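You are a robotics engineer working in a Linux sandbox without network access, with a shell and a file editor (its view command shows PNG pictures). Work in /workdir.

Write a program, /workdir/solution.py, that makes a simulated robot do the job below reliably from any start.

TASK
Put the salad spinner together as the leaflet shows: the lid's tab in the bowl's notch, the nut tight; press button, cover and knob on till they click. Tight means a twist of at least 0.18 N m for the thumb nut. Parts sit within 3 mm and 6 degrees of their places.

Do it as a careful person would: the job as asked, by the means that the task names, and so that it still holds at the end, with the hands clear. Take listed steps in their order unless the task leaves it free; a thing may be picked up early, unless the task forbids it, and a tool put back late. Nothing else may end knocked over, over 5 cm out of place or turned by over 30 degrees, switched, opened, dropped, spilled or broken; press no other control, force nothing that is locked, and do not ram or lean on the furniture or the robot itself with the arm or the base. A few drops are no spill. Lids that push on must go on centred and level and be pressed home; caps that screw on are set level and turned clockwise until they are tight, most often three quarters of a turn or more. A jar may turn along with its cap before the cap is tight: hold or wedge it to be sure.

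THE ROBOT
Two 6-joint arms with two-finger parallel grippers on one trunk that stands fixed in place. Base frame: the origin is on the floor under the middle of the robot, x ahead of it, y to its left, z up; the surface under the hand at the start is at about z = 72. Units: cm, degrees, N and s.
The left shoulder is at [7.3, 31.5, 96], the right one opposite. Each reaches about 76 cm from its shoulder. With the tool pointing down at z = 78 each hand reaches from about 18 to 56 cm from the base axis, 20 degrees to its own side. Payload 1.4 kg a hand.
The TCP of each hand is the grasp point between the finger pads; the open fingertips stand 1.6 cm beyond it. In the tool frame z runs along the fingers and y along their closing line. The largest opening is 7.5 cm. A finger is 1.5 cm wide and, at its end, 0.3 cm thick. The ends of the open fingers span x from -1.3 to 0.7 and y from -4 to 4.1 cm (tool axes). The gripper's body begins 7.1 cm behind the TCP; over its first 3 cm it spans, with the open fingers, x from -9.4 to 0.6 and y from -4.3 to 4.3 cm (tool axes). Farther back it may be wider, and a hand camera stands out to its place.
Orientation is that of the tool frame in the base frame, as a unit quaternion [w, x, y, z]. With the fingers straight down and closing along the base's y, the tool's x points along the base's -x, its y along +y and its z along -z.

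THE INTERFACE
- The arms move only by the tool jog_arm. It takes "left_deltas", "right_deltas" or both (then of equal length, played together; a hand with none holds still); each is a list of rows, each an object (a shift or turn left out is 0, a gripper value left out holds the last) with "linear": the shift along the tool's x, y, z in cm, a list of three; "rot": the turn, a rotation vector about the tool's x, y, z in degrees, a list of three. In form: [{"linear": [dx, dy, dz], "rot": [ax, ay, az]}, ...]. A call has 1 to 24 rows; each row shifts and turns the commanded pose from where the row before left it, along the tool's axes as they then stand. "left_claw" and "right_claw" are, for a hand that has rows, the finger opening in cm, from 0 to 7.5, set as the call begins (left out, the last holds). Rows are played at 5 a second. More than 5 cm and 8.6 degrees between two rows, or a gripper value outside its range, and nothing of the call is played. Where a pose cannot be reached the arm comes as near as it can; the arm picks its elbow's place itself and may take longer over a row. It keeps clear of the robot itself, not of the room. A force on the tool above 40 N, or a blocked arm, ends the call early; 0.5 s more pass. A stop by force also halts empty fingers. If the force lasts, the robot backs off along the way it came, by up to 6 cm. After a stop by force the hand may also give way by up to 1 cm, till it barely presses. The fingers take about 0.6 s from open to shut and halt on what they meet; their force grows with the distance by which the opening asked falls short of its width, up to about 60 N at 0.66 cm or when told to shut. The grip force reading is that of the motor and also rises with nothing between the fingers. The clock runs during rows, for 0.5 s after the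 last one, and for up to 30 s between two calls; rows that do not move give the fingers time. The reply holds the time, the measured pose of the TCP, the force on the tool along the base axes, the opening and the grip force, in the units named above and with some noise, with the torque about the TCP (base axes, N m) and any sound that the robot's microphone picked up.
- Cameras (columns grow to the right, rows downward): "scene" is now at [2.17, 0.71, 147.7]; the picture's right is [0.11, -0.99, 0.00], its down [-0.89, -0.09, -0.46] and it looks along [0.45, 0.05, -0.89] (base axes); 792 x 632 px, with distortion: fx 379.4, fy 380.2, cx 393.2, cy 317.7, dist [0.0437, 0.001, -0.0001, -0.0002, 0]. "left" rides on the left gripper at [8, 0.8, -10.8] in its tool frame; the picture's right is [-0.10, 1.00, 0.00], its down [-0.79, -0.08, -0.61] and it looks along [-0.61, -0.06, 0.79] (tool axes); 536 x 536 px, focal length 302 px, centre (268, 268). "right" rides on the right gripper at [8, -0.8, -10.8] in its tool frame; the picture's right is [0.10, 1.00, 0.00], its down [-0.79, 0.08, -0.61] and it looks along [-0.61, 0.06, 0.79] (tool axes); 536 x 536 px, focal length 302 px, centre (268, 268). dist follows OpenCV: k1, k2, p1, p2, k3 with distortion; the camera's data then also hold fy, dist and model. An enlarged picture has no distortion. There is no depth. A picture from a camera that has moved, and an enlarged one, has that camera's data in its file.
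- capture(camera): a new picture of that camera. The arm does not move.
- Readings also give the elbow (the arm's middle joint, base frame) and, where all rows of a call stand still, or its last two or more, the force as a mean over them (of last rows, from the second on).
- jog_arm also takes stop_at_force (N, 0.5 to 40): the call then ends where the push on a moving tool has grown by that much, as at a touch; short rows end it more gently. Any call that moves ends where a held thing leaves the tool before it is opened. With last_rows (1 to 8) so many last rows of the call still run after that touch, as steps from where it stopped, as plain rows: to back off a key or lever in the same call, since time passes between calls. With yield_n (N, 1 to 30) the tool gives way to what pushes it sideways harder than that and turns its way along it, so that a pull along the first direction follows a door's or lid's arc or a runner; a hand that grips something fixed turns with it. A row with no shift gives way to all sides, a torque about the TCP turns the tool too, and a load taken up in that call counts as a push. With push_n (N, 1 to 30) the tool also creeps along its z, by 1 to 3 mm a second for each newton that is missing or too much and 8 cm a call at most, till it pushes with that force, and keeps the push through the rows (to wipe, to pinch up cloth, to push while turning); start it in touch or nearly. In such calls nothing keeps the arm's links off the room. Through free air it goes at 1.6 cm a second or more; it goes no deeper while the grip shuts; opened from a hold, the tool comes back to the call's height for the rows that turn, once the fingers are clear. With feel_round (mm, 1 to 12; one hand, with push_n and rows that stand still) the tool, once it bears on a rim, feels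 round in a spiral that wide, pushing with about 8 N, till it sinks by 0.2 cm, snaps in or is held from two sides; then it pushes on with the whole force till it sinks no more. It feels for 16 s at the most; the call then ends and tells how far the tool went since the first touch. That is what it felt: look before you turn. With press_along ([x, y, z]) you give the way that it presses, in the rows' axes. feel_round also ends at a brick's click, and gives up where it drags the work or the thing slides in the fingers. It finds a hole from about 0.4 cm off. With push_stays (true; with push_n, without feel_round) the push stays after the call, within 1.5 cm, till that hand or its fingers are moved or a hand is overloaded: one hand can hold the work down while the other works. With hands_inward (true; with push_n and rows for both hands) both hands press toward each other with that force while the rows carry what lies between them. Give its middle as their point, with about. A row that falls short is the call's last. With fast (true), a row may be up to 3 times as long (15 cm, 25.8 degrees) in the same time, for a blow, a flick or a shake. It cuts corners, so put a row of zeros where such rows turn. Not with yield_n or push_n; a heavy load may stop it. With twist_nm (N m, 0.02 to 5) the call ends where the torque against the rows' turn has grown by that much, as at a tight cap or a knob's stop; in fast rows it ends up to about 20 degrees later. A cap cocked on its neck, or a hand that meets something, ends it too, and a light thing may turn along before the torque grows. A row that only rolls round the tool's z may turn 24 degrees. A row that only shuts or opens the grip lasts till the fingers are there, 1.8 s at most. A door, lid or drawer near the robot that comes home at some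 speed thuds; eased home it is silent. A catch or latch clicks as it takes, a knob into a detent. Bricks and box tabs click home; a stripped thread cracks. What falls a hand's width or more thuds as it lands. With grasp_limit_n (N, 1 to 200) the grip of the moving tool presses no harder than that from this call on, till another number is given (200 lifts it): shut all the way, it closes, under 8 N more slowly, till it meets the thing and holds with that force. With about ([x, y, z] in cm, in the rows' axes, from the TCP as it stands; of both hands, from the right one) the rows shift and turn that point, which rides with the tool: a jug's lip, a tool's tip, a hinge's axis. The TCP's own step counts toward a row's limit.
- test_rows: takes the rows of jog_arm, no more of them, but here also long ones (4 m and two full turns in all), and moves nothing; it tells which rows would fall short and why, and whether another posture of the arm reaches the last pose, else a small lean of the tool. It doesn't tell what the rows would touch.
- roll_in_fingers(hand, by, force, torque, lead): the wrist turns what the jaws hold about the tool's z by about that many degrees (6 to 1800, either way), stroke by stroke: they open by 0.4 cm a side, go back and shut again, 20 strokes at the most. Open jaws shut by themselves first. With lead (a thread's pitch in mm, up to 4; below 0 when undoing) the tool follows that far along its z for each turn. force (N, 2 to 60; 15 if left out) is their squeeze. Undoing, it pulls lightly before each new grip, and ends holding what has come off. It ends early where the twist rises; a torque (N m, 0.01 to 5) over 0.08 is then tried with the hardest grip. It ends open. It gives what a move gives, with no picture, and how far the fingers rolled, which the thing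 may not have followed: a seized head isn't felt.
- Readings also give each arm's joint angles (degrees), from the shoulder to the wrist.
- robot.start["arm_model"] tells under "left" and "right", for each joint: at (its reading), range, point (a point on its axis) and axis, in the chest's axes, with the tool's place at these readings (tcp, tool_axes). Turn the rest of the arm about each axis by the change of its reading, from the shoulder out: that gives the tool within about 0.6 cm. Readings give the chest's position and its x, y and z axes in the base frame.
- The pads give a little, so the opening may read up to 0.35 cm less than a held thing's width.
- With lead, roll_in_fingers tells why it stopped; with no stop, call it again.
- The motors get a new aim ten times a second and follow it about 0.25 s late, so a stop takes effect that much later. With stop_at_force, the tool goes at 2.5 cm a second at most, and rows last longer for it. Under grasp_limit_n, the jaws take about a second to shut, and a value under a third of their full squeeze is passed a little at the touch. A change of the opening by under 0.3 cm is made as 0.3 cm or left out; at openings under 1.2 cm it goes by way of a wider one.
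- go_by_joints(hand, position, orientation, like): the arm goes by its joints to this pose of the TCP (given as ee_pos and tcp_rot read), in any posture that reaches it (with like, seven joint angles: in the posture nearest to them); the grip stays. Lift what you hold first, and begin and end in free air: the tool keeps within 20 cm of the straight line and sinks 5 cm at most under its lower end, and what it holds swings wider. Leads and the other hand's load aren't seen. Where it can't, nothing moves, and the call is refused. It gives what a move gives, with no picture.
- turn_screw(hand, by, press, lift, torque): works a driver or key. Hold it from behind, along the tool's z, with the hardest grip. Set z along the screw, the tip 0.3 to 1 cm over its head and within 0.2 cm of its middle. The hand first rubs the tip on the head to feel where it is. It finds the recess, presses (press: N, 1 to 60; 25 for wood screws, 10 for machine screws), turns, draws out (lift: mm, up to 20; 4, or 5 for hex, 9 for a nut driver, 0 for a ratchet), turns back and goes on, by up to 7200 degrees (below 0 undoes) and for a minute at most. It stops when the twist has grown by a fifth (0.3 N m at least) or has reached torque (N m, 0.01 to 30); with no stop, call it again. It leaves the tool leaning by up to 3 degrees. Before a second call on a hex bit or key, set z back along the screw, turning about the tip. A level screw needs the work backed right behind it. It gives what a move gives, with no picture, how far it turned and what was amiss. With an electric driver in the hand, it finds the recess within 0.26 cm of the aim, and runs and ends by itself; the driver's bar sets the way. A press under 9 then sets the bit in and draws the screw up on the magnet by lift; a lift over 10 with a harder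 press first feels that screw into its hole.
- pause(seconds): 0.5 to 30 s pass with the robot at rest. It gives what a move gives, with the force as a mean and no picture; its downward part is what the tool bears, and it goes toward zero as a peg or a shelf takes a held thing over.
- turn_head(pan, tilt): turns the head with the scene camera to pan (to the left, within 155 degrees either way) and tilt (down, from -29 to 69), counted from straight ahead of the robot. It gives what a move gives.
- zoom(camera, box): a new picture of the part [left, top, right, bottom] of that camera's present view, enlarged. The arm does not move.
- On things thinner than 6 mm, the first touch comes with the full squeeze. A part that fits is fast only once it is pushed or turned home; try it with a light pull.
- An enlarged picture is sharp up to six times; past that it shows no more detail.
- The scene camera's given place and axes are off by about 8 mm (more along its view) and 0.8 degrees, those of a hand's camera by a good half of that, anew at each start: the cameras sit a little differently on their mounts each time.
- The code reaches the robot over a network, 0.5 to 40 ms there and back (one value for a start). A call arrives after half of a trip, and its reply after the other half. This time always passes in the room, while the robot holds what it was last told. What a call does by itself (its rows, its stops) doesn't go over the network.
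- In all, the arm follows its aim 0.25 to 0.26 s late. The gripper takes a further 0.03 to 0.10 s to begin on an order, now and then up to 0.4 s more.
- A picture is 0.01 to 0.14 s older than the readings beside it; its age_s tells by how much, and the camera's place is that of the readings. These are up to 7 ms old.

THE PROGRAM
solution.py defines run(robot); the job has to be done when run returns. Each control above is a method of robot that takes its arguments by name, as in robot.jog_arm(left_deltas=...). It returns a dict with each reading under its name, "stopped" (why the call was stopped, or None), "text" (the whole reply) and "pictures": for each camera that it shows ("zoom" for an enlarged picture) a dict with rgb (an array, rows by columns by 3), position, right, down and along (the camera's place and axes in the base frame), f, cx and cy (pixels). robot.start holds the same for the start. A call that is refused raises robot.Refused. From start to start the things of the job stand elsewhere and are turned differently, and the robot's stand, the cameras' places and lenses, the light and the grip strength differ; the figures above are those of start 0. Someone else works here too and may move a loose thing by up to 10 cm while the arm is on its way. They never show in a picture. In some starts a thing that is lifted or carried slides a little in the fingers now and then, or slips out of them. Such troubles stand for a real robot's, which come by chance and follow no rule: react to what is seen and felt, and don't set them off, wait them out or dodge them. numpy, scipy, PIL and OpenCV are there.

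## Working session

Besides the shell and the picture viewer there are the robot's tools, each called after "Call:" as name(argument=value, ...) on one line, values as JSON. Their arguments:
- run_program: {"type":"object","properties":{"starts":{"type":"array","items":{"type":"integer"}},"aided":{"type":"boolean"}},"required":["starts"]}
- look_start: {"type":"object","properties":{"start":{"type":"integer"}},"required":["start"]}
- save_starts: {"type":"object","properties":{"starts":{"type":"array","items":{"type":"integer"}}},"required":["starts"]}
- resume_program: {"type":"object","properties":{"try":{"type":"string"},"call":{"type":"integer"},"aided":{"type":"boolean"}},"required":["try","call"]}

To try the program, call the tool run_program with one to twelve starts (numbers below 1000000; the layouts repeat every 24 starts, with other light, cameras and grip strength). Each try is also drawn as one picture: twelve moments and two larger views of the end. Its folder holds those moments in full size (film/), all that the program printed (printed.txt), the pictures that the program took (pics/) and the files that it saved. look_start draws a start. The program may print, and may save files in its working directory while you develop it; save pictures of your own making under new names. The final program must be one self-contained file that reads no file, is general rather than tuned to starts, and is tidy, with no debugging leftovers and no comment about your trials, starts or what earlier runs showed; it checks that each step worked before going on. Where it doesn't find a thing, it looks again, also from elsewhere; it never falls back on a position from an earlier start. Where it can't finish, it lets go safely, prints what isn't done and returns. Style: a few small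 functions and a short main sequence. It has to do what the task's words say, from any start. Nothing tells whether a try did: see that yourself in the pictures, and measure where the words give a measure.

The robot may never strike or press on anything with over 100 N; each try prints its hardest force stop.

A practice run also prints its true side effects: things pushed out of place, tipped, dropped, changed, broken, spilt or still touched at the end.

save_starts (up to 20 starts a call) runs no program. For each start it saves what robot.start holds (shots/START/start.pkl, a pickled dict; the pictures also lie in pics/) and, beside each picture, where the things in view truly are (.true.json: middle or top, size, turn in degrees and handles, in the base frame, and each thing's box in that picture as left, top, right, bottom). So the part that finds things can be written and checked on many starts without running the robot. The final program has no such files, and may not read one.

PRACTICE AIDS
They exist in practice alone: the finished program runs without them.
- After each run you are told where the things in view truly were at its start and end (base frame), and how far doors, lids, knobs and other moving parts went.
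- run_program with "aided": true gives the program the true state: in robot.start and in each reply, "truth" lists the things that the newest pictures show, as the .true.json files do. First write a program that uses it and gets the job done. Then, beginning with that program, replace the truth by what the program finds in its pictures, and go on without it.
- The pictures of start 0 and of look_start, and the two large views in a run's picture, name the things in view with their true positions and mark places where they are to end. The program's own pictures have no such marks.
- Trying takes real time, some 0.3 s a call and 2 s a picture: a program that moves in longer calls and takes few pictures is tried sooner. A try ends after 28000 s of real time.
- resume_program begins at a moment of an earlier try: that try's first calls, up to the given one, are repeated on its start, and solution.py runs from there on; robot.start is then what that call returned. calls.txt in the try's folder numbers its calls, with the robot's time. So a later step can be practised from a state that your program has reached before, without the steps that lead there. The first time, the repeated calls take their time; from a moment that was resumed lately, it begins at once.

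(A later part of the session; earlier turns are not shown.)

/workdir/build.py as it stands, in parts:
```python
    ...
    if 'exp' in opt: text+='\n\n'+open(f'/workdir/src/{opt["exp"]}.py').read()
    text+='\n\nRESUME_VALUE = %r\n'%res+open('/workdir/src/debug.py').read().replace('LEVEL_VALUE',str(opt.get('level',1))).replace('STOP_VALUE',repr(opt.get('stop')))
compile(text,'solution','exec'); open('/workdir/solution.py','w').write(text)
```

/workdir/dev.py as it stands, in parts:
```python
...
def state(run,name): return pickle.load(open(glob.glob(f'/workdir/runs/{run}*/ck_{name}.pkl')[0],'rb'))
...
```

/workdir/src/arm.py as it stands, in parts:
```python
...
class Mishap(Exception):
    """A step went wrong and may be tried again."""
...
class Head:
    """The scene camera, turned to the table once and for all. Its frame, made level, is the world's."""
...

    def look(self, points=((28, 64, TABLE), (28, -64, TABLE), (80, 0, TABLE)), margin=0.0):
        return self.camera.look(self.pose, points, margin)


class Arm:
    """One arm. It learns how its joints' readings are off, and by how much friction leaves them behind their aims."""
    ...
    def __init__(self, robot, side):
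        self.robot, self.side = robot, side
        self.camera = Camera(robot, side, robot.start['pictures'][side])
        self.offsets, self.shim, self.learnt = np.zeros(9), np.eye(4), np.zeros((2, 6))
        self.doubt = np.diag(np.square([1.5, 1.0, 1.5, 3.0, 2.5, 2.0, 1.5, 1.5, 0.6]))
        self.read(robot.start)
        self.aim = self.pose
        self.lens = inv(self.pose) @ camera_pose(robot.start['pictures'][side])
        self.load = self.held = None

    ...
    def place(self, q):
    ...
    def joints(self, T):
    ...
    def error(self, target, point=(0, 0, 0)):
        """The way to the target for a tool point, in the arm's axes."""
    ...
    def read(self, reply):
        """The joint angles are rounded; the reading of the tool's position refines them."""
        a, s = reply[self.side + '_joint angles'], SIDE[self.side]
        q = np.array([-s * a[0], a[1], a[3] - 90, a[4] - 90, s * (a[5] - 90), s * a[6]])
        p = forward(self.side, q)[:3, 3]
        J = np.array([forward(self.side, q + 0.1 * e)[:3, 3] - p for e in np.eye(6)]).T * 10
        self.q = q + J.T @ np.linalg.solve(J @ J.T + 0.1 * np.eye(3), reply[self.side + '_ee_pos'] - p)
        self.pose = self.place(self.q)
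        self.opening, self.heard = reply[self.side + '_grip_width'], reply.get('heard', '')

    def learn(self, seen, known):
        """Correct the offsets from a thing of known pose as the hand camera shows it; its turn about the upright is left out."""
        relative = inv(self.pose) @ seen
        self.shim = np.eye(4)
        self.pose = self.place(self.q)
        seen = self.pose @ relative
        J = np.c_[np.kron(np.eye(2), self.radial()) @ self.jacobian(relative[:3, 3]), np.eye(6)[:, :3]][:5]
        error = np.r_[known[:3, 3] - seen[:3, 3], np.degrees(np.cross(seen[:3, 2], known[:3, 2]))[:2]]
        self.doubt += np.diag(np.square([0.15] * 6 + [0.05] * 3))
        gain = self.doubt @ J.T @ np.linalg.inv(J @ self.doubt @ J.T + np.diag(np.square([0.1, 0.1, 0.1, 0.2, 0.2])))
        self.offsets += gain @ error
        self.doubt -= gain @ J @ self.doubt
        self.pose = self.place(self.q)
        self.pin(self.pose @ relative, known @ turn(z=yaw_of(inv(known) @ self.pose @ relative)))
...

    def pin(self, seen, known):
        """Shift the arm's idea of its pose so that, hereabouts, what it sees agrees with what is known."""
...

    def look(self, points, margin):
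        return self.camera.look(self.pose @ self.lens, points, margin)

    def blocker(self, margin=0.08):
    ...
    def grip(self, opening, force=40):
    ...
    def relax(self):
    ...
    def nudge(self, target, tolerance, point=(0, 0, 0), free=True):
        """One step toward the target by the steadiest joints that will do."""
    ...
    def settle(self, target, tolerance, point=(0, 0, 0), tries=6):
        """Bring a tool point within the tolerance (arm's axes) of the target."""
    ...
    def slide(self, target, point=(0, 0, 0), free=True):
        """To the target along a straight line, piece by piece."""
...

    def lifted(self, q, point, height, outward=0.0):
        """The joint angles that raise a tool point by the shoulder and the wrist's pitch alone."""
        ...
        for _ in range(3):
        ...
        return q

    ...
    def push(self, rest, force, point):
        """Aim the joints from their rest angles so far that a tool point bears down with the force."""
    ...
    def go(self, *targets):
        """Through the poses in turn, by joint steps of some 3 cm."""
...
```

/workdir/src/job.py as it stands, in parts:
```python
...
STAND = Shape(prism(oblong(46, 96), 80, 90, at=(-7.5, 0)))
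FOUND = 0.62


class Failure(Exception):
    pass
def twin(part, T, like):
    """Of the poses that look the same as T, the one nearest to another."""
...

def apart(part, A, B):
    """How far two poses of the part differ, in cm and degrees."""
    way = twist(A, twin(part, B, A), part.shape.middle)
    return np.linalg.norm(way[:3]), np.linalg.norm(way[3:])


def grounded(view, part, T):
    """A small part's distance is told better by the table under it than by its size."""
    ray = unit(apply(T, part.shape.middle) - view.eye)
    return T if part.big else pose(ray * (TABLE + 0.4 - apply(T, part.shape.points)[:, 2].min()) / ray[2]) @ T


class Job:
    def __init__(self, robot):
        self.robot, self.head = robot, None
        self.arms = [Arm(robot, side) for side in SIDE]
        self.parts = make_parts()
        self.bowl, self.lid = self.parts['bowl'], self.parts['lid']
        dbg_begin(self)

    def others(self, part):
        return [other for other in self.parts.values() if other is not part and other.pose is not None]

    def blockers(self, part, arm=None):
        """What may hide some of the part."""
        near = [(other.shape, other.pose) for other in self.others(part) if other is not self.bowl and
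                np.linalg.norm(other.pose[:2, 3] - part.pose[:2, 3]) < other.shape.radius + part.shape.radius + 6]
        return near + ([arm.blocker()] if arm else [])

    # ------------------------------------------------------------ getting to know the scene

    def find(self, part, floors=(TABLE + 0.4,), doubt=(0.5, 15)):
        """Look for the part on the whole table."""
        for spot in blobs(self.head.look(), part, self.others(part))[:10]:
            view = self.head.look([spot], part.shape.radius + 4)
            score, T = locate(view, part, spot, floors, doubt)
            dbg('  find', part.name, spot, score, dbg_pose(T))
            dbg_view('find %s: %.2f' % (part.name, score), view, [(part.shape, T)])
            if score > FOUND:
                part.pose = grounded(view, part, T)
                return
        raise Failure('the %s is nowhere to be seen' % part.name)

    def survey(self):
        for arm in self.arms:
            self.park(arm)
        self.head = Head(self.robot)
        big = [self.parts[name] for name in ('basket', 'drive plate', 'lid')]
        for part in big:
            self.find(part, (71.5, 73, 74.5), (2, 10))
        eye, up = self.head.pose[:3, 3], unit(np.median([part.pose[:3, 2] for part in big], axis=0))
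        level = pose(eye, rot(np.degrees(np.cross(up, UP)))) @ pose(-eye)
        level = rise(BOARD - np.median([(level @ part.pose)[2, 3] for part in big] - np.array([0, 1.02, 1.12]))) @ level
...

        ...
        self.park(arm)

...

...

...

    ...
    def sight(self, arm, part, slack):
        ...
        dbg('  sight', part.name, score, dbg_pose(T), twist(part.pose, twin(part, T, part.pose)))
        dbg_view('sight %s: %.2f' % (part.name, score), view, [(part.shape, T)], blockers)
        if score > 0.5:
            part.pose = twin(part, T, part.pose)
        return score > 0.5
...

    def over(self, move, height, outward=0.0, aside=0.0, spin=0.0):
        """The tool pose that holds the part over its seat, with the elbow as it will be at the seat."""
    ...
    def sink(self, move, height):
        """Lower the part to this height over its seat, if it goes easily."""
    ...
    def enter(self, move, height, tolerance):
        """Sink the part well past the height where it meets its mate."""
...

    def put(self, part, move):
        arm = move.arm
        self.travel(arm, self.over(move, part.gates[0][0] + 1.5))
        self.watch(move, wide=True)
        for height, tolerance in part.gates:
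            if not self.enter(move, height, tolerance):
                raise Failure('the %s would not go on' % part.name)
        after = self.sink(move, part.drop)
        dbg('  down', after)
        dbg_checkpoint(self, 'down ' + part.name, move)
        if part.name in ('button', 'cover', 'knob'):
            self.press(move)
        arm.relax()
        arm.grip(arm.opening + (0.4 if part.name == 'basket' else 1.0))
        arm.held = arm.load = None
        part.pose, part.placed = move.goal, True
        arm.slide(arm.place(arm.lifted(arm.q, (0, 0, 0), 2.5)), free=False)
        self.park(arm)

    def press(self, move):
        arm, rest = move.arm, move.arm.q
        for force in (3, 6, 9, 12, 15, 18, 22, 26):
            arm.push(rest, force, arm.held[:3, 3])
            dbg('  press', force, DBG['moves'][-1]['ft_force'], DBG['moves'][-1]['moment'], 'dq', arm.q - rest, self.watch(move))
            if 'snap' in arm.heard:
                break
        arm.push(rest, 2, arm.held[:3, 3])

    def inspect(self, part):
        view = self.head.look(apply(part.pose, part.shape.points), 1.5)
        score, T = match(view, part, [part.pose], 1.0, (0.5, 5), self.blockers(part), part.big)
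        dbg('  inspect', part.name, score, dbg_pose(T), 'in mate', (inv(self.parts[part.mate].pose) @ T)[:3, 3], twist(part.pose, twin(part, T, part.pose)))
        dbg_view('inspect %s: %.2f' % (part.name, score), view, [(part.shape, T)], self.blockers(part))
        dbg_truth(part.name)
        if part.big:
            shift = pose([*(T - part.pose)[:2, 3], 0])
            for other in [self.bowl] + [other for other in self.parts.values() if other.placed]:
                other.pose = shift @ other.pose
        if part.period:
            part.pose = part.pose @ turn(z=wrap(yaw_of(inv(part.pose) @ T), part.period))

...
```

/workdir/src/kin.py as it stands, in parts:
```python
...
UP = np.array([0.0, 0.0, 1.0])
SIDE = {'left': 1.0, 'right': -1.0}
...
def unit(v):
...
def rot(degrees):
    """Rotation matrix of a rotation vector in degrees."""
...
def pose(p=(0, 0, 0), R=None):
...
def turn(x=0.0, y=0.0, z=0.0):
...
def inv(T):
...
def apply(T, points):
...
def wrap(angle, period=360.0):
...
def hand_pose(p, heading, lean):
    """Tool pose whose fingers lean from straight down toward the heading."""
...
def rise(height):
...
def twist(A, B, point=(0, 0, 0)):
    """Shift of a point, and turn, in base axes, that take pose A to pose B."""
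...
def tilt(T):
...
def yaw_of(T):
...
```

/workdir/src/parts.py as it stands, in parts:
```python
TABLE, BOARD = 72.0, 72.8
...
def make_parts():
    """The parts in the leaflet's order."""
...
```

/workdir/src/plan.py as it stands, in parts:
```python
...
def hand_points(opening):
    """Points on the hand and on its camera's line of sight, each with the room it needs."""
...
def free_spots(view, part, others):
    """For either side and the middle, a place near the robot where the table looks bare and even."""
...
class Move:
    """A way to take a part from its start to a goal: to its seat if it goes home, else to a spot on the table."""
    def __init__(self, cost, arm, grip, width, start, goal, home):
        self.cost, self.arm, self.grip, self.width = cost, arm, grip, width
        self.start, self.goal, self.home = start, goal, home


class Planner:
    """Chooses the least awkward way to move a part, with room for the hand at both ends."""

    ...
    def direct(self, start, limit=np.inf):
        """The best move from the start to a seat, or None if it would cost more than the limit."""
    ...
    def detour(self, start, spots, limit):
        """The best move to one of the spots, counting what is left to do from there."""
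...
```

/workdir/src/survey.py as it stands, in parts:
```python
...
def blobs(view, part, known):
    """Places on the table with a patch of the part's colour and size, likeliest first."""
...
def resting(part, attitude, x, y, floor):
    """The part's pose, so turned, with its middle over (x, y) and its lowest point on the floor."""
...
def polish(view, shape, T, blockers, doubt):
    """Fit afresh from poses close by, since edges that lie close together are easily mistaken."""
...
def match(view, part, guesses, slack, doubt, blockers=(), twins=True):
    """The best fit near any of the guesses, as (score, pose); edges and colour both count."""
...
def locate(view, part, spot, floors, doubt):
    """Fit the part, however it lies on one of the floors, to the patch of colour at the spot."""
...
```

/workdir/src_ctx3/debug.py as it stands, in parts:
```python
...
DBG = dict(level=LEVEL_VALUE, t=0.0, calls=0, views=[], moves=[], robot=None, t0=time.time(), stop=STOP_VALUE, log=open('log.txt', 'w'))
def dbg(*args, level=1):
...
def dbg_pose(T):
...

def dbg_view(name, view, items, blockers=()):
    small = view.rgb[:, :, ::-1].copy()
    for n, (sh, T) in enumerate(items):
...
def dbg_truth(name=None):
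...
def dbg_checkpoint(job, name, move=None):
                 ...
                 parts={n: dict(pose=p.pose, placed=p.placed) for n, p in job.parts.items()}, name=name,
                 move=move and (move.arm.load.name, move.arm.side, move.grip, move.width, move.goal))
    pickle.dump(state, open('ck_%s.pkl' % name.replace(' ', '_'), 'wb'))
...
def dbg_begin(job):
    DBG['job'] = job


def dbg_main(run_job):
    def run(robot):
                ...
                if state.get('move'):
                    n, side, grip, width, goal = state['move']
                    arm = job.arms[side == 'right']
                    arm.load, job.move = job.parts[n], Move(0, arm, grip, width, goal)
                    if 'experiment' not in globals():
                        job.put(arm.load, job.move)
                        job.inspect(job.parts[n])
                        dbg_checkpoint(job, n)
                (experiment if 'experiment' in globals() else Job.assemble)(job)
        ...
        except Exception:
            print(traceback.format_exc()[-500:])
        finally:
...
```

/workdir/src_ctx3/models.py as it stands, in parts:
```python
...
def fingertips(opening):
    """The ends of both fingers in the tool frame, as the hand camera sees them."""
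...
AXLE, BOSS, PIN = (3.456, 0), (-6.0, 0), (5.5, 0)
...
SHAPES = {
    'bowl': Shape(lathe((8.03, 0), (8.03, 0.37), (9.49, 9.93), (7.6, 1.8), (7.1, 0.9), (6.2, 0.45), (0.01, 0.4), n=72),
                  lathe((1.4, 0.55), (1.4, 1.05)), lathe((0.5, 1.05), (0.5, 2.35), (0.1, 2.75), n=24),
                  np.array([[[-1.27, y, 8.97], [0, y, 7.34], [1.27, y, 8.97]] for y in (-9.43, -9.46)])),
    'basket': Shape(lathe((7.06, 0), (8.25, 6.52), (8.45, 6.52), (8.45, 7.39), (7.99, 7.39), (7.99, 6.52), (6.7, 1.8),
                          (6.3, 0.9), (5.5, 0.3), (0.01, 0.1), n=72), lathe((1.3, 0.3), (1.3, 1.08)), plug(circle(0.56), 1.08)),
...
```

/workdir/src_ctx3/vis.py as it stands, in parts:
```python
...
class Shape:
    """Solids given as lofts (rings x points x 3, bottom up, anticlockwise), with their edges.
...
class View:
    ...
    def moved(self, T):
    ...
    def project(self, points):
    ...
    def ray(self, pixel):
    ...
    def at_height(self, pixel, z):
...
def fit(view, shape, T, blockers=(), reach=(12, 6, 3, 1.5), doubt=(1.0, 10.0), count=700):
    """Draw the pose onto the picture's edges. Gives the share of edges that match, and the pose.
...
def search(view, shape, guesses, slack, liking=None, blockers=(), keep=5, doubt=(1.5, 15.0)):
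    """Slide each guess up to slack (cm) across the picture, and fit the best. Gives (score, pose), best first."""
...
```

```bash
cd /workdir; grep -h gripped runs/01[3-7]*/log.txt | cut -c1-60 | head -12; python - <<'E'
s=open('src/job.py').read()
a=s.index("class Job:")
s=s[:a].replace('''    ray = unit(apply(T, part.shape.middle) - view.eye)
    return T if part.big else pose(ray * (TABLE + 0.4 - apply(T, part.shape.points)[:, 2].min()) / ray[2]) @ T
''','''    ray = unit(apply(T, part.shape.middle) - view.eye)
    return T if part.big else pose(ray * (floor - apply(T, part.shape.points)[:, 2].min()) / ray[2]) @ T
''').replace("def grounded(view, part, T):","def grounded(view, part, T, floor):").replace('''def apart(part, A, B):
    """How far two poses of the part differ, in cm and degrees."""
    way = twist(A, twin(part, B, A), part.shape.middle)
    return np.linalg.norm(way[:3]), np.linalg.norm(way[3:])
''','''def astray(part, T, seat):
    """How far a pose of the part is from a seat: across and up in cm, and its tilt."""
    offset = inv(seat) @ T
    return np.array([np.linalg.norm(offset[:2, 3]), abs(offset[2, 3]), tilt(offset)])
''')+'''class Job:
    def __init__(self, robot):
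        self.robot, self.head = robot, None
        self.arms = [Arm(robot, side) for side in SIDE]
        self.parts = make_parts()
        self.bowl, self.lid = self.parts['bowl'], self.parts['lid']
        self.bowl.placed = True
        dbg_begin(self)

    def others(self, part):
        return [other for other in self.parts.values() if other is not part and other.pose is not None]

    def blockers(self, part, arm=None, but=None):
        """What may hide some of the part."""
        near = [(other.shape, other.pose) for other in self.others(part) if other not in (self.bowl, but) and
                np.linalg.norm(other.pose[:2, 3] - part.pose[:2, 3]) < other.shape.radius + part.shape.radius + 6]
        return near + ([arm.blocker()] if arm else [])

    def top(self):
        """The uppermost big part of the spinner so far."""
        return [part for part in self.parts.values() if part.big and part.placed][-1]

    # ------------------------------------------------------------ getting to know the scene

    def floor(self, view, spot):
        """The height of what the view shows at a spot: the lid, or else the table."""
        if self.lid.placed:
            height = self.lid.pose[2, 3]
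            if np.linalg.norm(view.at_height(view.project(spot)[0], height + 1)[:2] - self.lid.pose[:2, 3]) < 10:
                return height
        return TABLE + 0.4

    def viewpoints(self):
        """The scene camera, twice, and then the hand cameras over the table."""
        yield from (self.head, self.head)
        for arm in self.arms:
            for x, y, heading, lean in ((42, 22, -20, 0), (30, 36, 10, -20), (30, 10, -30, -20), (42, 40, 30, 0)):
                self.travel(arm, hand_pose((x, y * SIDE[arm.side], 98), heading * SIDE[arm.side], lean))
                yield arm
            self.park(arm)

    def find(self, part, floors=None, doubt=(0.5, 15)):
        """Look for the part on the whole table."""
        for eye in self.viewpoints():
            wide = eye.look(TABLE_CORNERS, 0)
            for spot in blobs(wide, part, self.others(part))[:8]:
                view, floor = eye.look([spot], part.shape.radius + 4), self.floor(wide, spot)
                score, T = locate(view, part, spot, floors or (floor,), doubt)
                dbg('  find', part.name, spot, score, dbg_pose(T))
                dbg_view('find %s: %.2f' % (part.name, score), view, [(part.shape, T)])
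                if score > FOUND:
                    part.pose = grounded(view, part, T, floor)
                    return eye is self.head or self.park(eye)
        raise Failure('the %s is nowhere to be seen' % part.name)

    def refind(self, part):
        """Look for the part where it was last seen, and else everywhere."""
        view = self.head.look([apply(part.pose, part.shape.middle)], part.shape.radius + 4)
        score, T = match(view, part, [part.pose], 2.0, (0.5, 8), self.blockers(part))
        dbg('  refind', part.name, score, dbg_pose(T))
        dbg_view('refind %s: %.2f' % (part.name, score), view, [(part.shape, T)])
        floor = apply(part.pose, part.shape.points)[:, 2].min()
        if score > 0.7:
            part.pose = grounded(view, part, T, floor if floor > 77 else TABLE + 0.4)
        else:
            self.find(part)

    def survey(self):
        for arm in self.arms:
            self.park(arm)
        self.head = Head(self.robot)
        big = [self.parts[name] for name in ('basket', 'drive plate', 'lid')]
        for part in big:
            self.find(part, (71.5, 73, 74.5), (2, 10))
        eye, up = self.head.pose[:3, 3], unit(np.median([part.pose[:3, 2] for part in big], axis=0))
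        level = pose(eye, rot(np.degrees(np.cross(up, UP)))) @ pose(-eye)
        level = rise(BOARD - np.median([(level @ part.pose)[2, 3] for part in big] - np.array([0, 1.02, 1.12]))) @ level
        for thing in big + [self.head]:
            thing.pose = level @ thing.pose
        self.find(self.bowl, (TABLE,), (0.15, 0.3))
        for part in sorted(self.parts.values(), key=lambda part: -part.shape.radius):
            if not part.big:
                self.find(part)

    def calibrate(self, arm):
        """Find the hand camera's place from the fingers that it shows, and the arm's offsets from the bowl."""
        way = self.bowl.pose[:2, 3] - [6, 30 * SIDE[arm.side]]
        heading, best, tips = np.degrees(np.arctan2(way[1], way[0])), 0, fingertips(7.5)
        for back, height, lean, swing in ((10, 22, 10, 0), (4, 20, 25, 15), (2, 18, 35, -15)):
            self.travel(arm, hand_pose(self.bowl.pose[:3, 3] + np.r_[-back * unit(way), height], heading + swing, lean))
            view = arm.look(apply(arm.pose, tips.points), 1.5)
            score, T = search(view, tips, [arm.pose], 1.5, doubt=(0.5, 0.3))[0]
            dbg('  lens', score, twist(np.eye(4), inv(arm.pose) @ T))
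            dbg_view('lens: %.2f' % score, view, [(tips, T)])
            if score > best:
                best, arm.lens = score, inv(T) @ arm.pose @ arm.lens
            view = arm.look(apply(self.bowl.pose, self.bowl.shape.points), 5)
            score, T = search(view, self.bowl.shape, [self.bowl.pose], 5, blockers=[arm.blocker()], doubt=(3, 8))[0]
            score, T = polish(view, self.bowl.shape, T, [arm.blocker()], (2, 5))
            dbg('  bowl', score, dbg_pose(T))
            dbg_view('bowl: %.2f' % score, view, [(self.bowl.shape, T)], [arm.blocker()])
            if score > 0.5:
                arm.learn(T, self.bowl.pose)
        self.park(arm)

    def track(self):
        """Follow the spinner if it has been shifted."""
        top = self.top()
        for slack in (1.0, 12.0):
            view = self.head.look(apply(top.pose, top.shape.points), slack + 0.5)
            score, T = match(view, top, [top.pose], slack, (1, 1, 0.03, 0.3, 0.3, 4), self.blockers(top) if slack < 2 else (), top.name != 'lid')
            dbg('  track', top.name, score, twist(top.pose, twin(top, T, top.pose)))
            dbg_view('track %s: %.2f' % (top.name, score), view, [(top.shape, T)], self.blockers(top))
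            if score > 0.5:
                shift = pose([*(T - top.pose)[:2, 3], 0])
                for part in self.parts.values():
                    part.pose = shift @ part.pose if part.placed else part.pose
                top.pose = top.pose @ turn(z=wrap(yaw_of(inv(top.pose) @ T), top.period) if top.name == 'drive plate' else 0)
                return

    # ------------------------------------------------------------ moving about

    def travel(self, arm, target):
        """Up, in front of the leaflet, across and down."""
        points = hand_points(7.5)[:, :3]
        if arm.load:
            points = np.r_[points, apply(arm.held, arm.load.shape.points)]
        tops = [apply(part.pose, part.shape.points)[:, 2].max() for part in self.others(arm.load)]
        ends = [rise(max(0, max(tops, default=90) + 3 - apply(T, points)[:, 2].min())) @ T for T in (arm.pose, target)]
        drawn = [pose([min(0, 67 - apply(T, points)[:, 0].max()), 0, 0]) @ T for T in ends]
        near = np.linalg.norm((target - arm.pose)[:2, 3]) < 3
        arm.go(*([] if near else [ends[0], *drawn, ends[1]]), target)

    def park(self, arm):
        arm.unpin()
        self.travel(arm, arm.place(np.array([50 * SIDE[arm.side], 0, 0, -10, 0, 0])))

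    def seats(self, part):
        """The poses in which the part may go on: gears in mesh, the crank pointing outward."""
        def spin(name):
            return yaw_of(inv(self.bowl.pose) @ self.parts[name].pose)

        spins = np.arange(0.0, 360, 30 if part.name == 'drive plate' else part.period or 15)
        if part.name == 'large gear':
            spins -= wrap(spin('small gear'), 30) / 2
        if part.name == 'crank':
            spins -= 90 * round(spin('large gear') / 90)
        return [self.parts[part.mate].pose @ pose(part.seat) @ turn(z=a) for a in spins]

    def seat(self, part, like):
        return min(self.seats(part), key=lambda T: abs(yaw_of(inv(like) @ T)))

    def spots(self, part):
        return free_spots(self.head.look(TABLE_CORNERS, 0), part, self.others(part))

    def plan(self, part):
        obstacles = [(other.shape, other.pose, 0.5 if other.name in ('bowl', 'basket') else None) for other in self.others(part)]
        planner = Planner(self.arms, part, self.seats(part), obstacles + [(STAND, np.eye(4), None)])
        move = planner.direct(part.pose)
        if not part.big and (not move or move.cost > 3):
            move = planner.detour(part.pose, self.spots(part), move.cost if move else 20) or move
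        if not move:
            raise Failure('the %s is out of reach' % part.name)
        dbg('  plan', part.name, move.arm.side, 'home' if move.home else 'to ' + dbg_pose(move.goal), 'cost', move.cost, 'q', move.arm.joints(part.pose @ move.grip), move.arm.joints(move.goal @ move.grip), 'grip', move.grip[:3, 3])
        return move

    # ------------------------------------------------------------ taking

    def sight(self, arm, part, slack):
        """Refine the pose of a part on the table with the hand camera."""
        view = arm.look(apply(part.pose, part.shape.points), slack + 0.5)
        blockers = self.blockers(part, arm)
        score, T = match(view, part, [part.pose], slack, (slack / 2, 8), blockers)
        dbg('  sight', part.name, score, dbg_pose(T), twist(part.pose, twin(part, T, part.pose)))
        dbg_view('sight %s: %.2f' % (part.name, score), view, [(part.shape, T)], blockers)
        if score < 0.5:
            raise Mishap('it is not where it was')
        part.pose = twin(part, T, part.pose)

    def take(self, part, move):
        arm = move.arm
        arm.grip(7.5)
        self.travel(arm, rise(6) @ part.pose @ move.grip)
        self.sight(arm, part, 2.5)
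        arm.grip(move.width + 1.8)
        arm.go(rise(2.5) @ part.pose @ move.grip)
        self.sight(arm, part, 0.8)
        arm.settle(rise(2.0) @ part.pose @ move.grip, [0.2, 0.15, 0.5, 2, 2, 2], tries=3)
        arm.slide(rise(0.3) @ part.pose @ move.grip)
        self.sight(arm, part, 0.4)
        arm.settle(part.pose @ move.grip, [0.15, 0.12, 0.1, 2.5, 2.5, 2.5], tries=4)
        dbg('  at grip', arm.error(part.pose @ move.grip))
        arm.relax()
        arm.grip(0)
        dbg('  gripped', arm.opening, 'want', move.width, arm.error(part.pose @ move.grip))
        if not move.gripping():
            raise Mishap('the fingers missed it')
        arm.held, arm.load, arm.clicked, move.start = inv(arm.pose) @ part.pose, part, False, part.pose
        arm.go(rise(4) @ arm.pose)
        if not part.big:
            self.gauge(arm, arm.look(apply(arm.pose @ arm.held, part.shape.points), 1.1), True)

    def gauge(self, arm, view, wide):
        """Measure how the part sits in the fingers."""
        part = arm.load
        guess = part.pose = arm.pose @ arm.held
        blockers = self.blockers(part, arm)
        score, T = fit(view, part.shape, guess, blockers, (6, 3, 1.5), (0.05, 2))
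        if wide or score < 0.85 * arm.clarity:
            score, T = max((score, T), match(view, part, [guess], 0.8, (0.4, 8), blockers, False), key=first)
            arm.clarity = score
        dbg('  held', score, twist(guess, twin(part, T, guess)), 'opening', arm.opening)
        if wide: dbg_view('load %s: %.2f' % (part.name, score), view, [(part.shape, T)], blockers)
        if score < 0.45:
            raise Mishap('it has slipped')
        part.pose = twin(part, T, guess)
        arm.held = inv(arm.pose) @ part.pose

    # ------------------------------------------------------------ placing

    def watch_big(self, arm, wide):
        """Measure a big part in the hand with the scene camera."""
        part, guess = arm.load, arm.pose @ arm.held
        view, blockers = self.head.look(apply(guess, part.shape.points), 1.5), [arm.blocker(0.5)]
        score, T = fit(view, part.shape, guess, blockers, (20, 12, 6, 3, 1.8), (0.5, 2))
        if wide or score < 0.85 * arm.clarity:
            score, T = max((score, T), match(view, part, [guess], 2.5, (1.0, 6), blockers, False), key=first)
            arm.clarity = score
        T = twin(part, T, guess)
        dbg('  watch', part.name, score, dbg_pose(T), twist(guess, T))
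        dbg_view('watch %s: %.2f' % (part.name, score), view, [(part.shape, T)], blockers)
        if score < 0.4:
            raise Mishap('it has slipped')
        arm.pin(pose(guess[:3, 3]), pose(T[:3, 3]))
        arm.held = inv(arm.pose) @ T

    def register(self, arm, part, wide):
        """Measure the hand against the lid, in a picture of the part. Gives that picture."""
        cover = self.parts['cover']
        shape = COVERED if cover.placed else self.lid.shape
        view = arm.look(apply(part.pose, part.shape.points), 20 if wide else 3.5)
        blockers = self.blockers(self.lid, arm, cover if cover.placed else None)
        score, T = fit(view, shape, self.lid.pose, blockers, (12, 6, 3, 1.5), (0.5, 2) if wide else (0.2, 0.25))
        if wide or score < 0.5:
            score, T = max((score, T), *search(view, shape, [self.lid.pose], 2.5, None, blockers, doubt=(1, 3)), key=first)
            score, T = polish(view, shape, T, blockers, (0.5, 2))
        dbg('  lid', score, twist(self.lid.pose, T))
        if score < 0.4:
            dbg_view('lost lid: %.2f' % score, view, [(shape, T)], blockers)
            raise Mishap('the lid is out of sight')
        arm.pin(T, self.lid.pose)
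        return view.moved(self.lid.pose @ inv(T))

    def watch_small(self, arm, wide):
        """Measure the hand against the lid, and the part in the hand, in one picture."""
        part, mate = arm.load, self.parts[arm.load.mate]
        part.pose = arm.pose @ arm.held
        view = self.register(arm, part, wide)
        if not wide:
            self.gauge(arm, view, False)
        if mate.name == 'crank':
            score, T = fit(view, mate.shape, mate.pose, self.blockers(mate, arm), (12, 6, 3, 1.5), (0.2, 3))
            dbg('  mate', score, twist(mate.pose, T))
            mate.pose = T if score > 0.45 else mate.pose
        dbg_view('held %s' % part.name, view, [(part.shape, arm.pose @ arm.held)] + self.blockers(part), [arm.blocker()])

    def watch(self, move, wide=False):
        """Where the held part is from its seat, in the arm's axes."""
        arm = move.arm
        (self.watch_big if arm.load.big else self.watch_small)(arm, wide)
        arm.load.pose = arm.pose @ arm.held
        move.goal = self.seat(arm.load, move.goal)
        return -arm.error(move.goal @ inv(arm.held), arm.held[:3, 3])

'''+s[s.index("    def over("):s.index("    def put(")]+'''    def put(self, part, move):
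        arm = move.arm
        self.travel(arm, self.over(move, part.gates[0][0] + 1.5))
        self.watch(move, wide=True)
        for height, tolerance in part.gates:
            if not self.enter(move, height, tolerance):
                raise Mishap('it would not go on')
        after = self.sink(move, part.drop - 0.3)
        dbg('  down', after)
        dbg_checkpoint(self, 'down ' + part.name, move)
        if part.name in ('button', 'cover', 'knob'):
            self.press(move)
        if part.name == 'nut':
            self.tighten(move)
        self.let_go(arm, 0.4 if part.name == 'basket' else 1.0)
        part.pose = move.goal
        self.inspect(part, move)

    def press(self, move):
        arm, rest = move.arm, move.arm.q
        for force in (3, 6, 9, 12, 15, 18, 22, 26, 30, 34):
            if arm.clicked:
                break
            arm.push(rest, force, arm.held[:3, 3])
            dbg('  press', force, DBG['moves'][-1]['ft_force'], DBG['moves'][-1]['moment'], 'dq', arm.q - rest)
        arm.push(rest, 2, arm.held[:3, 3])
        if not arm.clicked:
            raise Mishap('it did not click')

    def lay(self, part, arm, goal):
        """Set the held part down on the table."""
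        self.travel(arm, rise(2.5) @ goal @ inv(arm.held))
        arm.touch_down(rise(-2.5) @ goal @ inv(arm.held))
        part.pose = arm.pose @ arm.held
        dbg('  laid', dbg_pose(part.pose), 'lowest', apply(part.pose, part.shape.points)[:, 2].min())
        self.let_go(arm, 1.2)

    def let_go(self, arm, spread):
        arm.relax()
        arm.grip(arm.opening + spread)
        arm.held = arm.load = None
        arm.slide(rise(2.5) @ arm.pose, free=False)

    def inspect(self, part, move):
        """Check that the part sits on its seat."""
        if part.big:
            self.park(move.arm)
            view, blockers = self.head.look(apply(part.pose, part.shape.points), 1.5), self.blockers(part)
        else:
            view, blockers = self.register(move.arm, part, False), self.blockers(part, move.arm)
        score, T = match(view, part, [part.pose], 1.0, (0.5, 5), blockers, part.big)
        dbg('  INSPECT', part.name, score, dbg_pose(T), astray(part, T, move.goal), 'yaw', wrap(yaw_of(inv(move.goal) @ T), part.period or 1))
        dbg_view('inspect %s: %.2f' % (part.name, score), view, [(part.shape, T)], blockers)
        dbg_truth(part.name)
        if score < 0.4 or np.any(astray(part, T, move.goal) > ((0.6, 0.4, 2) if part.big else (0.25, 0.25, 8))):
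            part.pose = T
            raise Mishap('it does not sit right')
        part.placed = True
        if part.name in ('small gear', 'large gear', 'crank'):
            part.pose = part.pose @ turn(z=wrap(yaw_of(inv(part.pose) @ T), part.period))

    def recover(self, part, move):
        """Put back what is still held, and clear the hand."""
        arm = move.arm
        if arm.load and move.gripping():
            low = move.start[2, 3] < 78
            self.lay(part, arm, move.start if low else resting(part, turn(), *self.spots(part)[0][:2], BOARD))
        else:
            self.let_go(arm, max(move.width + 1.2 - arm.opening, 0))

    def mount(self, part):
        for _ in range(8):
            self.track()
            self.refind(part)
            move = self.plan(part)
            try:
                self.take(part, move)
                dbg_checkpoint(self, 'held ' + part.name, move)
                if move.home:
                    self.put(part, move)
                else:
                    self.lay(part, move.arm, move.goal)
            except Mishap as mishap:
                print('%s: %s; trying again' % (part.name, mishap))
                dbg('  MISHAP', part.name, str(mishap))
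                self.recover(part, move)
            self.park(move.arm)
            if part.placed:
                return
        raise Failure('the %s would not go on' % part.name)

    def assemble(self):
        for part in self.parts.values():
            if not part.placed:
                self.mount(part)
                dbg_checkpoint(self, part.name)


def run(robot):
    job = Job(robot)
    job.survey()
    for arm in job.arms:
        job.calibrate(arm)
    dbg_checkpoint(job, 'survey')
    job.assemble()
'''
s=s.replace("        if wide: dbg_view(","        dbg_view(").replace("view, [(part.shape, T)], blockers)\n        if score < 0.45:\n            raise Mishap('it has slipped')","view, [(part.shape, T)], blockers, only=wide or score < 0.45)\n        if score < 0.45:\n            raise Mishap('it has slipped')")
s=s.replace("FOUND = 0.62\n","FOUND = 0.62\nTABLE_CORNERS = (28, 64, TABLE), (28, -64, TABLE), (80, 0, TABLE)\nCOVERED = Shape(*SHAPES['lid'].lofts, *[piece + [AXLE[0] - 1.41, 0, 0] for piece in SHAPES['cover'].lofts])\n")
open('src/job.py','w').write(s)

s=open('src/plan.py').read()
s=s.replace("""        self.start, self.goal, self.home = start, goal, home
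""","""        self.start, self.goal, self.home = start, goal, home

    def gripping(self):
        return max(self.width - 0.6, 0.1) < self.arm.opening < self.width + 0.6
""")
open('src/plan.py','w').write(s)

s=open('src/arm.py').read()
s=s.replace("def look(self, points=((28, 64, TABLE), (28, -64, TABLE), (80, 0, TABLE)), margin=0.0):","def look(self, points, margin):")
s=s.replace("""        self.read(robot.start)
        self.aim""","""        self.load, self.held, self.clarity, self.clicked = None, None, 0.0, False
        self.read(robot.start)
        self.aim""").replace("""['pictures'][side])
        self.load = self.held = None
""","""['pictures'][side])
""")
s=s.replace("""        self.opening, self.heard = reply[self.side + '_grip_width'], reply.get('heard', '')
""","""        self.opening = reply[self.side + '_grip_width']
        self.clicked |= 'snap' in reply.get('heard', '')
""")
s=s.replace("""        self.shim = np.eye(4)
        self.pose = self.place(self.q)
        seen = self.pose""","""        self.unpin()
        seen = self.pose""")
s=s.replace("""    def look(self, points, margin):
        return self.camera.look(self.pose @ self.lens""","""    def unpin(self):
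        self.pin(self.shim, np.eye(4))

    def look(self, points, margin):
        return self.camera.look(self.pose @ self.lens""")
s=s.replace("""    def lifted(self,""","""    def touch_down(self, target):
        \"\"\"Straight down toward the target, till something bears the load.\"\"\"
        reach = 0.6
        while reach < 1.3 and self.pose[2, 3] > target[2, 3]:
            height = self.pose[2, 3]
            self.nudge(rise(height - reach - target[2, 3]) @ target, (0.2, 0.2, 0.1, 2, 2, 2), free=False)
            reach = 0.6 if height - self.pose[2, 3] > 0.25 else reach + 0.4

    def lifted(self,""")
open('src/arm.py','w').write(s)
s=open('src/debug.py').read()
s=s.replace("def dbg_view(name, view, items, blockers=()):\n","def dbg_view(name, view, items, blockers=(), only=True):\n    if not only:\n        return\n")
s=s.replace("move=move and (move.arm.load.name, move.arm.side, move.grip, move.width, move.goal))","move=move and (move.arm.load.name, move.arm.side, move.grip, move.width, move.goal, move.start, move.home))")
s=s.replace("""                    n, side, grip, width, goal = state['move']""","""                    n, side, grip, width, goal, start, home = state['move']""")
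s=s.replace("Move(0, arm, grip, width, goal)","Move(0, arm, grip, width, start, goal, home)")
s=s.replace("""                        job.put(arm.load, job.move)
                        job.inspect(job.parts[n])
""","""                        job.put(arm.load, job.move) if home else job.lay(arm.load, arm, goal)
                        job.park(arm)
""")
s=s.replace("                DBG['job'] = job\n                job.move = None","                DBG['job'] = job\n                job.bowl.placed = True\n                job.move = None")
s=s.replace("print(traceback.format_exc()[-500:])","print(traceback.format_exc()[-300:]); dbg(traceback.format_exc())")
open('src/debug.py','w').write(s)
E
python build.py level=2 resume=028/cover stop=down_nut exp=exp_a
cat > lg.sh <<'E'
#!/bin/bash
# lg.sh RUN [from] [to] : condensed log
awk -v a=${2:-0} -v b=${3:-99999} '$1>=a && $1<=b' /workdir/runs/$1*/log.txt | grep -v "  step\|  lid \|  held \|    peck\|  watch " | cut -c1-${W:-170}
E
chmod +x lg.sh
```

```text
  67   78   gripped 0.51 want 0.46 [-0.24 -0.27 -0.18 -0.78 
  65   78   gripped 0.52 want 0.46 [-0.18 -0.14 -0.11 -0.41 
  95  118   gripped 1.50 want 1.54 [ 0.1   0.01  0.14 -0.3  
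 185  211   gripped 0.68 want 0.76 [ 0.03 -0.04  0.13 -0.09 
  70   82   gripped 0.54 want 0.46 [-0.31 -0.17 -0.12 -0.08 
  85  103   gripped 0.51 want 0.46 [-0.32 -0.11 -0.18 -0.89 
 100  124   gripped 0.49 want 0.46 [-0.24 -0.13 -0.12 -0.62 
 144  175   gripped 1.48 want 1.54 [-0.06  0.05 -0.1  -0.51 
 186  227   gripped 0.69 want 0.76 [-0.03  0.1  -0.14 -0.6  
 236  280   gripped 3.02 want 3.20 [-0.14 -0.03 -0.06 -0.   
 285  327   gripped 2.53 want 2.60 [-0.08 -0.03 -0.07  0.46 
 334  377   gripped 1.88 want 2.04 [-0.37 -0.16 -0.62 -0.74 
resume try 028_start1 call 455
```

Call:
resume_program(try="028_start1", call=455, aided=true)

```text
start 1: the program ran to its end; ended at 818 s after 275 calls; force stops 0; side effects: none; picture: runs/030_start1/film.png
truly, at the start (base frame, cm): spinner basket middle [55.0, -19.8, 76.5], turned -90.0 degrees; drive plate middle [61.4, -40.7, 75.2], turned 12.0 degrees; spinner lid middle [56.0, 27.3, 76.0], turned -91.0 degrees; bearing bush middle [40.0, 21.3, 73.5], turned 5.0 degrees; small gear middle [39.4, 28.9, 73.6], turned 3.0 degrees; large gear middle [37.4, 36.5, 74.6], turned 102.0 degrees; crank arm middle [38.7, -26.1, 74.1], turned 97.0 degrees; brake button middle [40.1, 47.1, 74.0], turned 83.0 degrees; gear cover middle [35.4, -2.0, 73.6], turned -58.0 degrees; thumb nut middle [36.6, -39.2, 73.5], turned 119.0 degrees; left drying board middle [51.8, 32.4, 72.4], turned -91.0 degrees; spinner bowl middle [55.0, 3.0, 76.9], turned -90.0 degrees; right drying board middle [50.6, -29.8, 72.4], turned -90.0 degrees
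truly, at the end (base frame, cm): spinner basket middle [54.9, 2.9, 76.6], turned -51.0 degrees; spinner lid middle [54.8, 2.9, 84.4], turned -89.0 degrees; large gear middle [55.1, -0.6, 84.8], turned 92.0 degrees; crank arm middle [55.2, -3.5, 86.8], turned -88.0 degrees; brake button middle [54.9, 8.9, 83.5], turned 21.0 degrees; gear cover middle [55.0, 0.9, 83.8], turned -89.0 degrees; thumb nut middle [36.6, -39.2, 73.5], turned 119.0 degrees; crank knob middle [63.6, 40.3, 74.0], turned -68.0 degrees
crank: it does not sit right; trying again
crank: it is not where it was; trying again
crank: it is not where it was; trying again

  File "solution.py", line 1466, in assemble
    self.mount(part)
    ~~~~~~~~~~^^^^^^
  File "solution.py", line 1446, in mount
    move = self.plan(part)
  File "solution.py", line 1215, in plan
    raise Failure('the %s is out of reach' % part.name)
<run_path>.Failure: the crank is out of reach

real time 301 s, cpu 110 s, calls 730
```

```bash
cd /workdir; ./lg.sh 030 | head -80; python show.py 030 456-999 4 400
```

```text
 457    0   find crank [ 42.6 -65.1  73.2] 0.20 (41.72 -58.95 76.19 t8.4 y9.2)
 458    0   find crank [ 38.7 -26.4  73.2] 0.88 (38.58 -28.79 72.85 t0.5 y96.8)
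 459    0   track lid 0.82 [-0.02  0.05  0.    0.02  0.01  0.6 ]
 460    0   refind crank 0.89 (38.62 -28.83 72.76 t0.6 y96.7)
 461    0   plan crank right to (34.30 2.75 72.80 t0.0 y-120.0) cost 3.41 q [  5.5   37.9   19.9  -58.37   1.05 -46.87] [ 52.13  45.6    4.74 -50.09   1.6   49.79] grip [
 465  534   sight crank 0.88 (38.24 -29.15 72.58 t0.6 y96.0) [-0.54 -0.21  0.14  0.07  1.2  -0.7 ]
 469  538   sight crank 0.86 (38.23 -29.17 72.55 t0.9 y95.8) [-0.01 -0.02 -0.03 -0.17  0.26 -0.19]
 473  541   sight crank 0.80 (38.26 -29.11 72.59 t0.9 y96.0) [ 0.03  0.06  0.04  0.03 -0.    0.17]
 475  543   at grip [ 0.06  0.02  0.03  0.13 -0.48  0.37]
 477  546   gripped 0.65 want 0.80 [ 0.1  -0.06  0.    0.03 -0.54  0.19]
 480  548 == checkpoint held crank real 25
 489  562   laid (34.48 2.84 72.08 t0.6 y-120.2) lowest 72.06
 497  574   track lid 0.82 [0.   0.   0.   0.02 0.01 0.57]
 498  574   refind crank 0.93 (34.52 2.97 72.14 t0.4 y-119.4)
 498  574   plan crank left home cost 0.81 q [ -49.35   33.48   41.48 -113.33   -5.34   -9.66] [-38.14  53.55 -33.89 -57.93   6.99   5.15] grip [ 5.11 -0.67  2.73]
 502  583   sight crank 0.89 (35.06 2.47 72.75 t1.4 y-119.8) [ 0.65 -0.5   0.33 -1.16 -0.16 -0.39]
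 506  587   sight crank 0.86 (35.11 2.49 72.72 t1.4 y-119.8) [ 0.05  0.03 -0.03 -0.07  0.04 -0.02]
 509  589   sight crank 0.86 (35.13 2.53 72.72 t1.3 y-119.6) [ 0.02  0.04  0.    0.12 -0.06  0.17]
 512  592   at grip [-0.03 -0.01 -0.04 -0.82 -0.4  -0.26]
 514  596   gripped 0.67 want 0.80 [ 0.01 -0.   -0.01 -0.98 -0.55 -0.3 ]
 517  597 == checkpoint held crank real 51
 522  604   align [-0.01 -0.1   0.42  1.74 -0.96 -0.09]
 524  605   align [ 0.02 -0.    0.28  1.84 -0.99  0.63]
 526  606   align [ 0.03 -0.08 -0.26  1.63 -0.53  0.43]
 528  607   align [ 0.03 -0.12 -0.35  1.55 -0.44  0.52]
 530  608   align [ 0.06 -0.08  0.04  1.75 -0.81  0.32]
 532  609   align [-0.01 -0.07  0.05  1.81 -0.48  0.32]
 534  610   align [-0.04 -0.07  0.04  1.72 -0.49  0.4 ]
 536  612   align [-0.03 -0.08  0.04  1.73 -0.49  0.4 ]
 538  613   align [-0.03 -0.08  0.05  1.72 -0.5   0.42]
 543  616   PECK crank 2.05 to [-0.18 -0.08  1.36  1.77 -1.07  0.3 ]
 545  617   align [-0.08 -0.05  0.18  1.95 -0.53  0.19]
 547  618   align [-0.01 -0.02  0.23  2.03 -0.72  0.1 ]
 549  620   align [-0.01 -0.02  0.22  2.07 -0.68  0.1 ]
 551  621   align [-0.01 -0.02  0.21  2.05 -0.67  0.06]
 553  622   align [-0.02 -0.02 -0.36  2.   -0.11 -0.08]
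 555  623   align [-0.03 -0.02 -0.36  1.98 -0.21 -0.05]
 557  625   align [-0.01 -0.02 -0.28  2.01 -0.26 -0.01]
 559  626   align [-0.   -0.02  0.38  2.03 -0.86  0.18]
 561  627   align [-0.   -0.03  0.47  2.13 -0.86  0.17]
 570  633   PECK crank 0.90 to [0.2  0.02 0.06 2.3  1.29 0.26]
 575  637   down [0.18 0.02 0.08 2.23 1.34 0.64]
 575  637 == checkpoint down crank real 96
 580  641   INSPECT crank 0.20 (54.71 0.18 87.25 t3.2 y-87.8) [0.82 1.5  3.19] yaw 1.14
 580  641    TRUTH crank arm [55.2, -3.5, 86.8] 17 -88.00
 580  641    TRUTH crank knob [63.6, 40.3, 74.0] 85 -68.00
 580  641   MISHAP crank it does not sit right
 587  653   track lid 0.82 [ 0.06 -0.05 -0.    0.03  0.01  0.78]
 588  653   refind crank 0.28 (52.89 -0.90 87.74 t1.6 y-90.1)
 590  653   find crank [ 42.6 -65.1  73.2] 0.19 (42.93 -60.73 74.34 t0.5 y3.7)
 591  653   find crank [ 38.1 -63.3  73.2] 0.35 (42.03 -64.17 67.68 t27.0 y13.5)
 592  653   find crank [ 55.8 -70.2  73.2] 0.30 (56.12 -66.08 74.46 t7.7 y5.4)
 593  653   find crank [63.6 45.6 73.2] 0.14 (65.14 45.17 76.43 t0.3 y102.2)
 594  653   find crank [ 70.8 -62.1  73.2] 0.13 (71.50 -58.87 74.44 t4.0 y32.1)
 596  653   find crank [ 42.6 -65.1  73.2] 0.19 (41.70 -58.76 76.53 t1.8 y1.0)
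 597  653   find crank [ 38.1 -63.3  73.2] 0.32 (40.22 -61.57 71.20 t21.4 y8.1)
 598  653   find crank [ 55.5 -70.5  73.2] 0.31 (55.71 -66.12 74.50 t6.3 y3.5)
 599  653   find crank [63.6 45.6 73.2] 0.14 (64.72 45.96 75.89 t6.3 y73.1)
 600  653   find crank [ 70.8 -62.1  73.2] 0.15 (74.10 -63.82 79.67 t161.1 y6.6)
 604  670   find crank [ 64.2 -20.1  73.2] 0.38 (63.45 -15.51 74.80 t16.1 y-91.5)
 605  670   find crank [63.6 45.  73.2] 0.05 (57.10 43.10 68.77 t1.9 y-1.5)
 606  670   find crank [ 60.6 -41.1  73.2] 0.51 (61.19 -45.73 72.66 t25.7 y116.7)
 607  670   find crank [ 39.  -12.6  73.2] 0.18 (46.14 -7.62 76.46 t17.2 y-167.8)
 608  670   find crank [ 43.5 -12.9  73.2] 0.24 (48.38 -9.40 74.37 t81.7 y-67.2)
 609  670   find crank [39.3 21.9 73.2] 0.27 (34.18 16.51 65.15 t1.2 y83.0)
 613  680   find crank [57.3 39.3 73.2] 0.62 (57.16 35.79 73.38 t94.2 y-88.2)
 616  684   plan crank left to (43.30 27.75 72.80 t0.0 y-120.0) cost 7.69 q [ 26.87  68.09 -28.25 -47.56 -51.5   57.97] [ -26.34   30.18   50.88 -114.01   40.43   42.4 ] 
 620  691   sight crank 0.07 (58.71 33.03 74.82 t94.4 y-91.9) [ 1.99 -2.75  0.95 -0.23 -0.1  -3.54]
 620  691   MISHAP crank it is not where it was
 627  700   track lid 0.81 [-0.    0.    0.    0.02  0.01  0.73]
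 628  700   refind crank 0.13 (58.38 38.15 74.98 t91.7 y-93.1)
 630  700   find crank [ 42.6 -65.1  73.2] 0.12 (46.03 -63.38 74.51 t4.7 y94.7)
 631  700   find crank [ 38.1 -63.3  73.2] 0.18 (39.71 -61.28 72.18 t7.5 y2.0)
 632  700   find crank [ 55.8 -70.2  73.2] 0.28 (57.66 -68.68 72.28 t12.1 y15.4)
 633  700   find crank [63.6 45.6 73.2] 0.14 (66.37 46.34 74.30 t3.4 y88.8)
 635  700   find crank [ 42.6 -65.1  73.2] 0.19 (42.92 -60.47 74.35 t0.5 y0.5)
 636  700   find crank [ 38.1 -63.3  73.2] 0.32 (39.57 -60.67 72.33 t20.9 y6.3)
 637  700   find crank [ 55.8 -70.2  73.2] 0.27 (55.98 -66.67 74.37 t4.8 y11.8)
 638  700   find crank [63.3 45.3 73.2] 0.15 (65.34 45.40 75.60 t2.2 y91.0)
 639  700   find crank [ 70.8 -62.1  73.2] 0.13 (73.26 -60.81 72.49 t4.3 y33.1)
16
```

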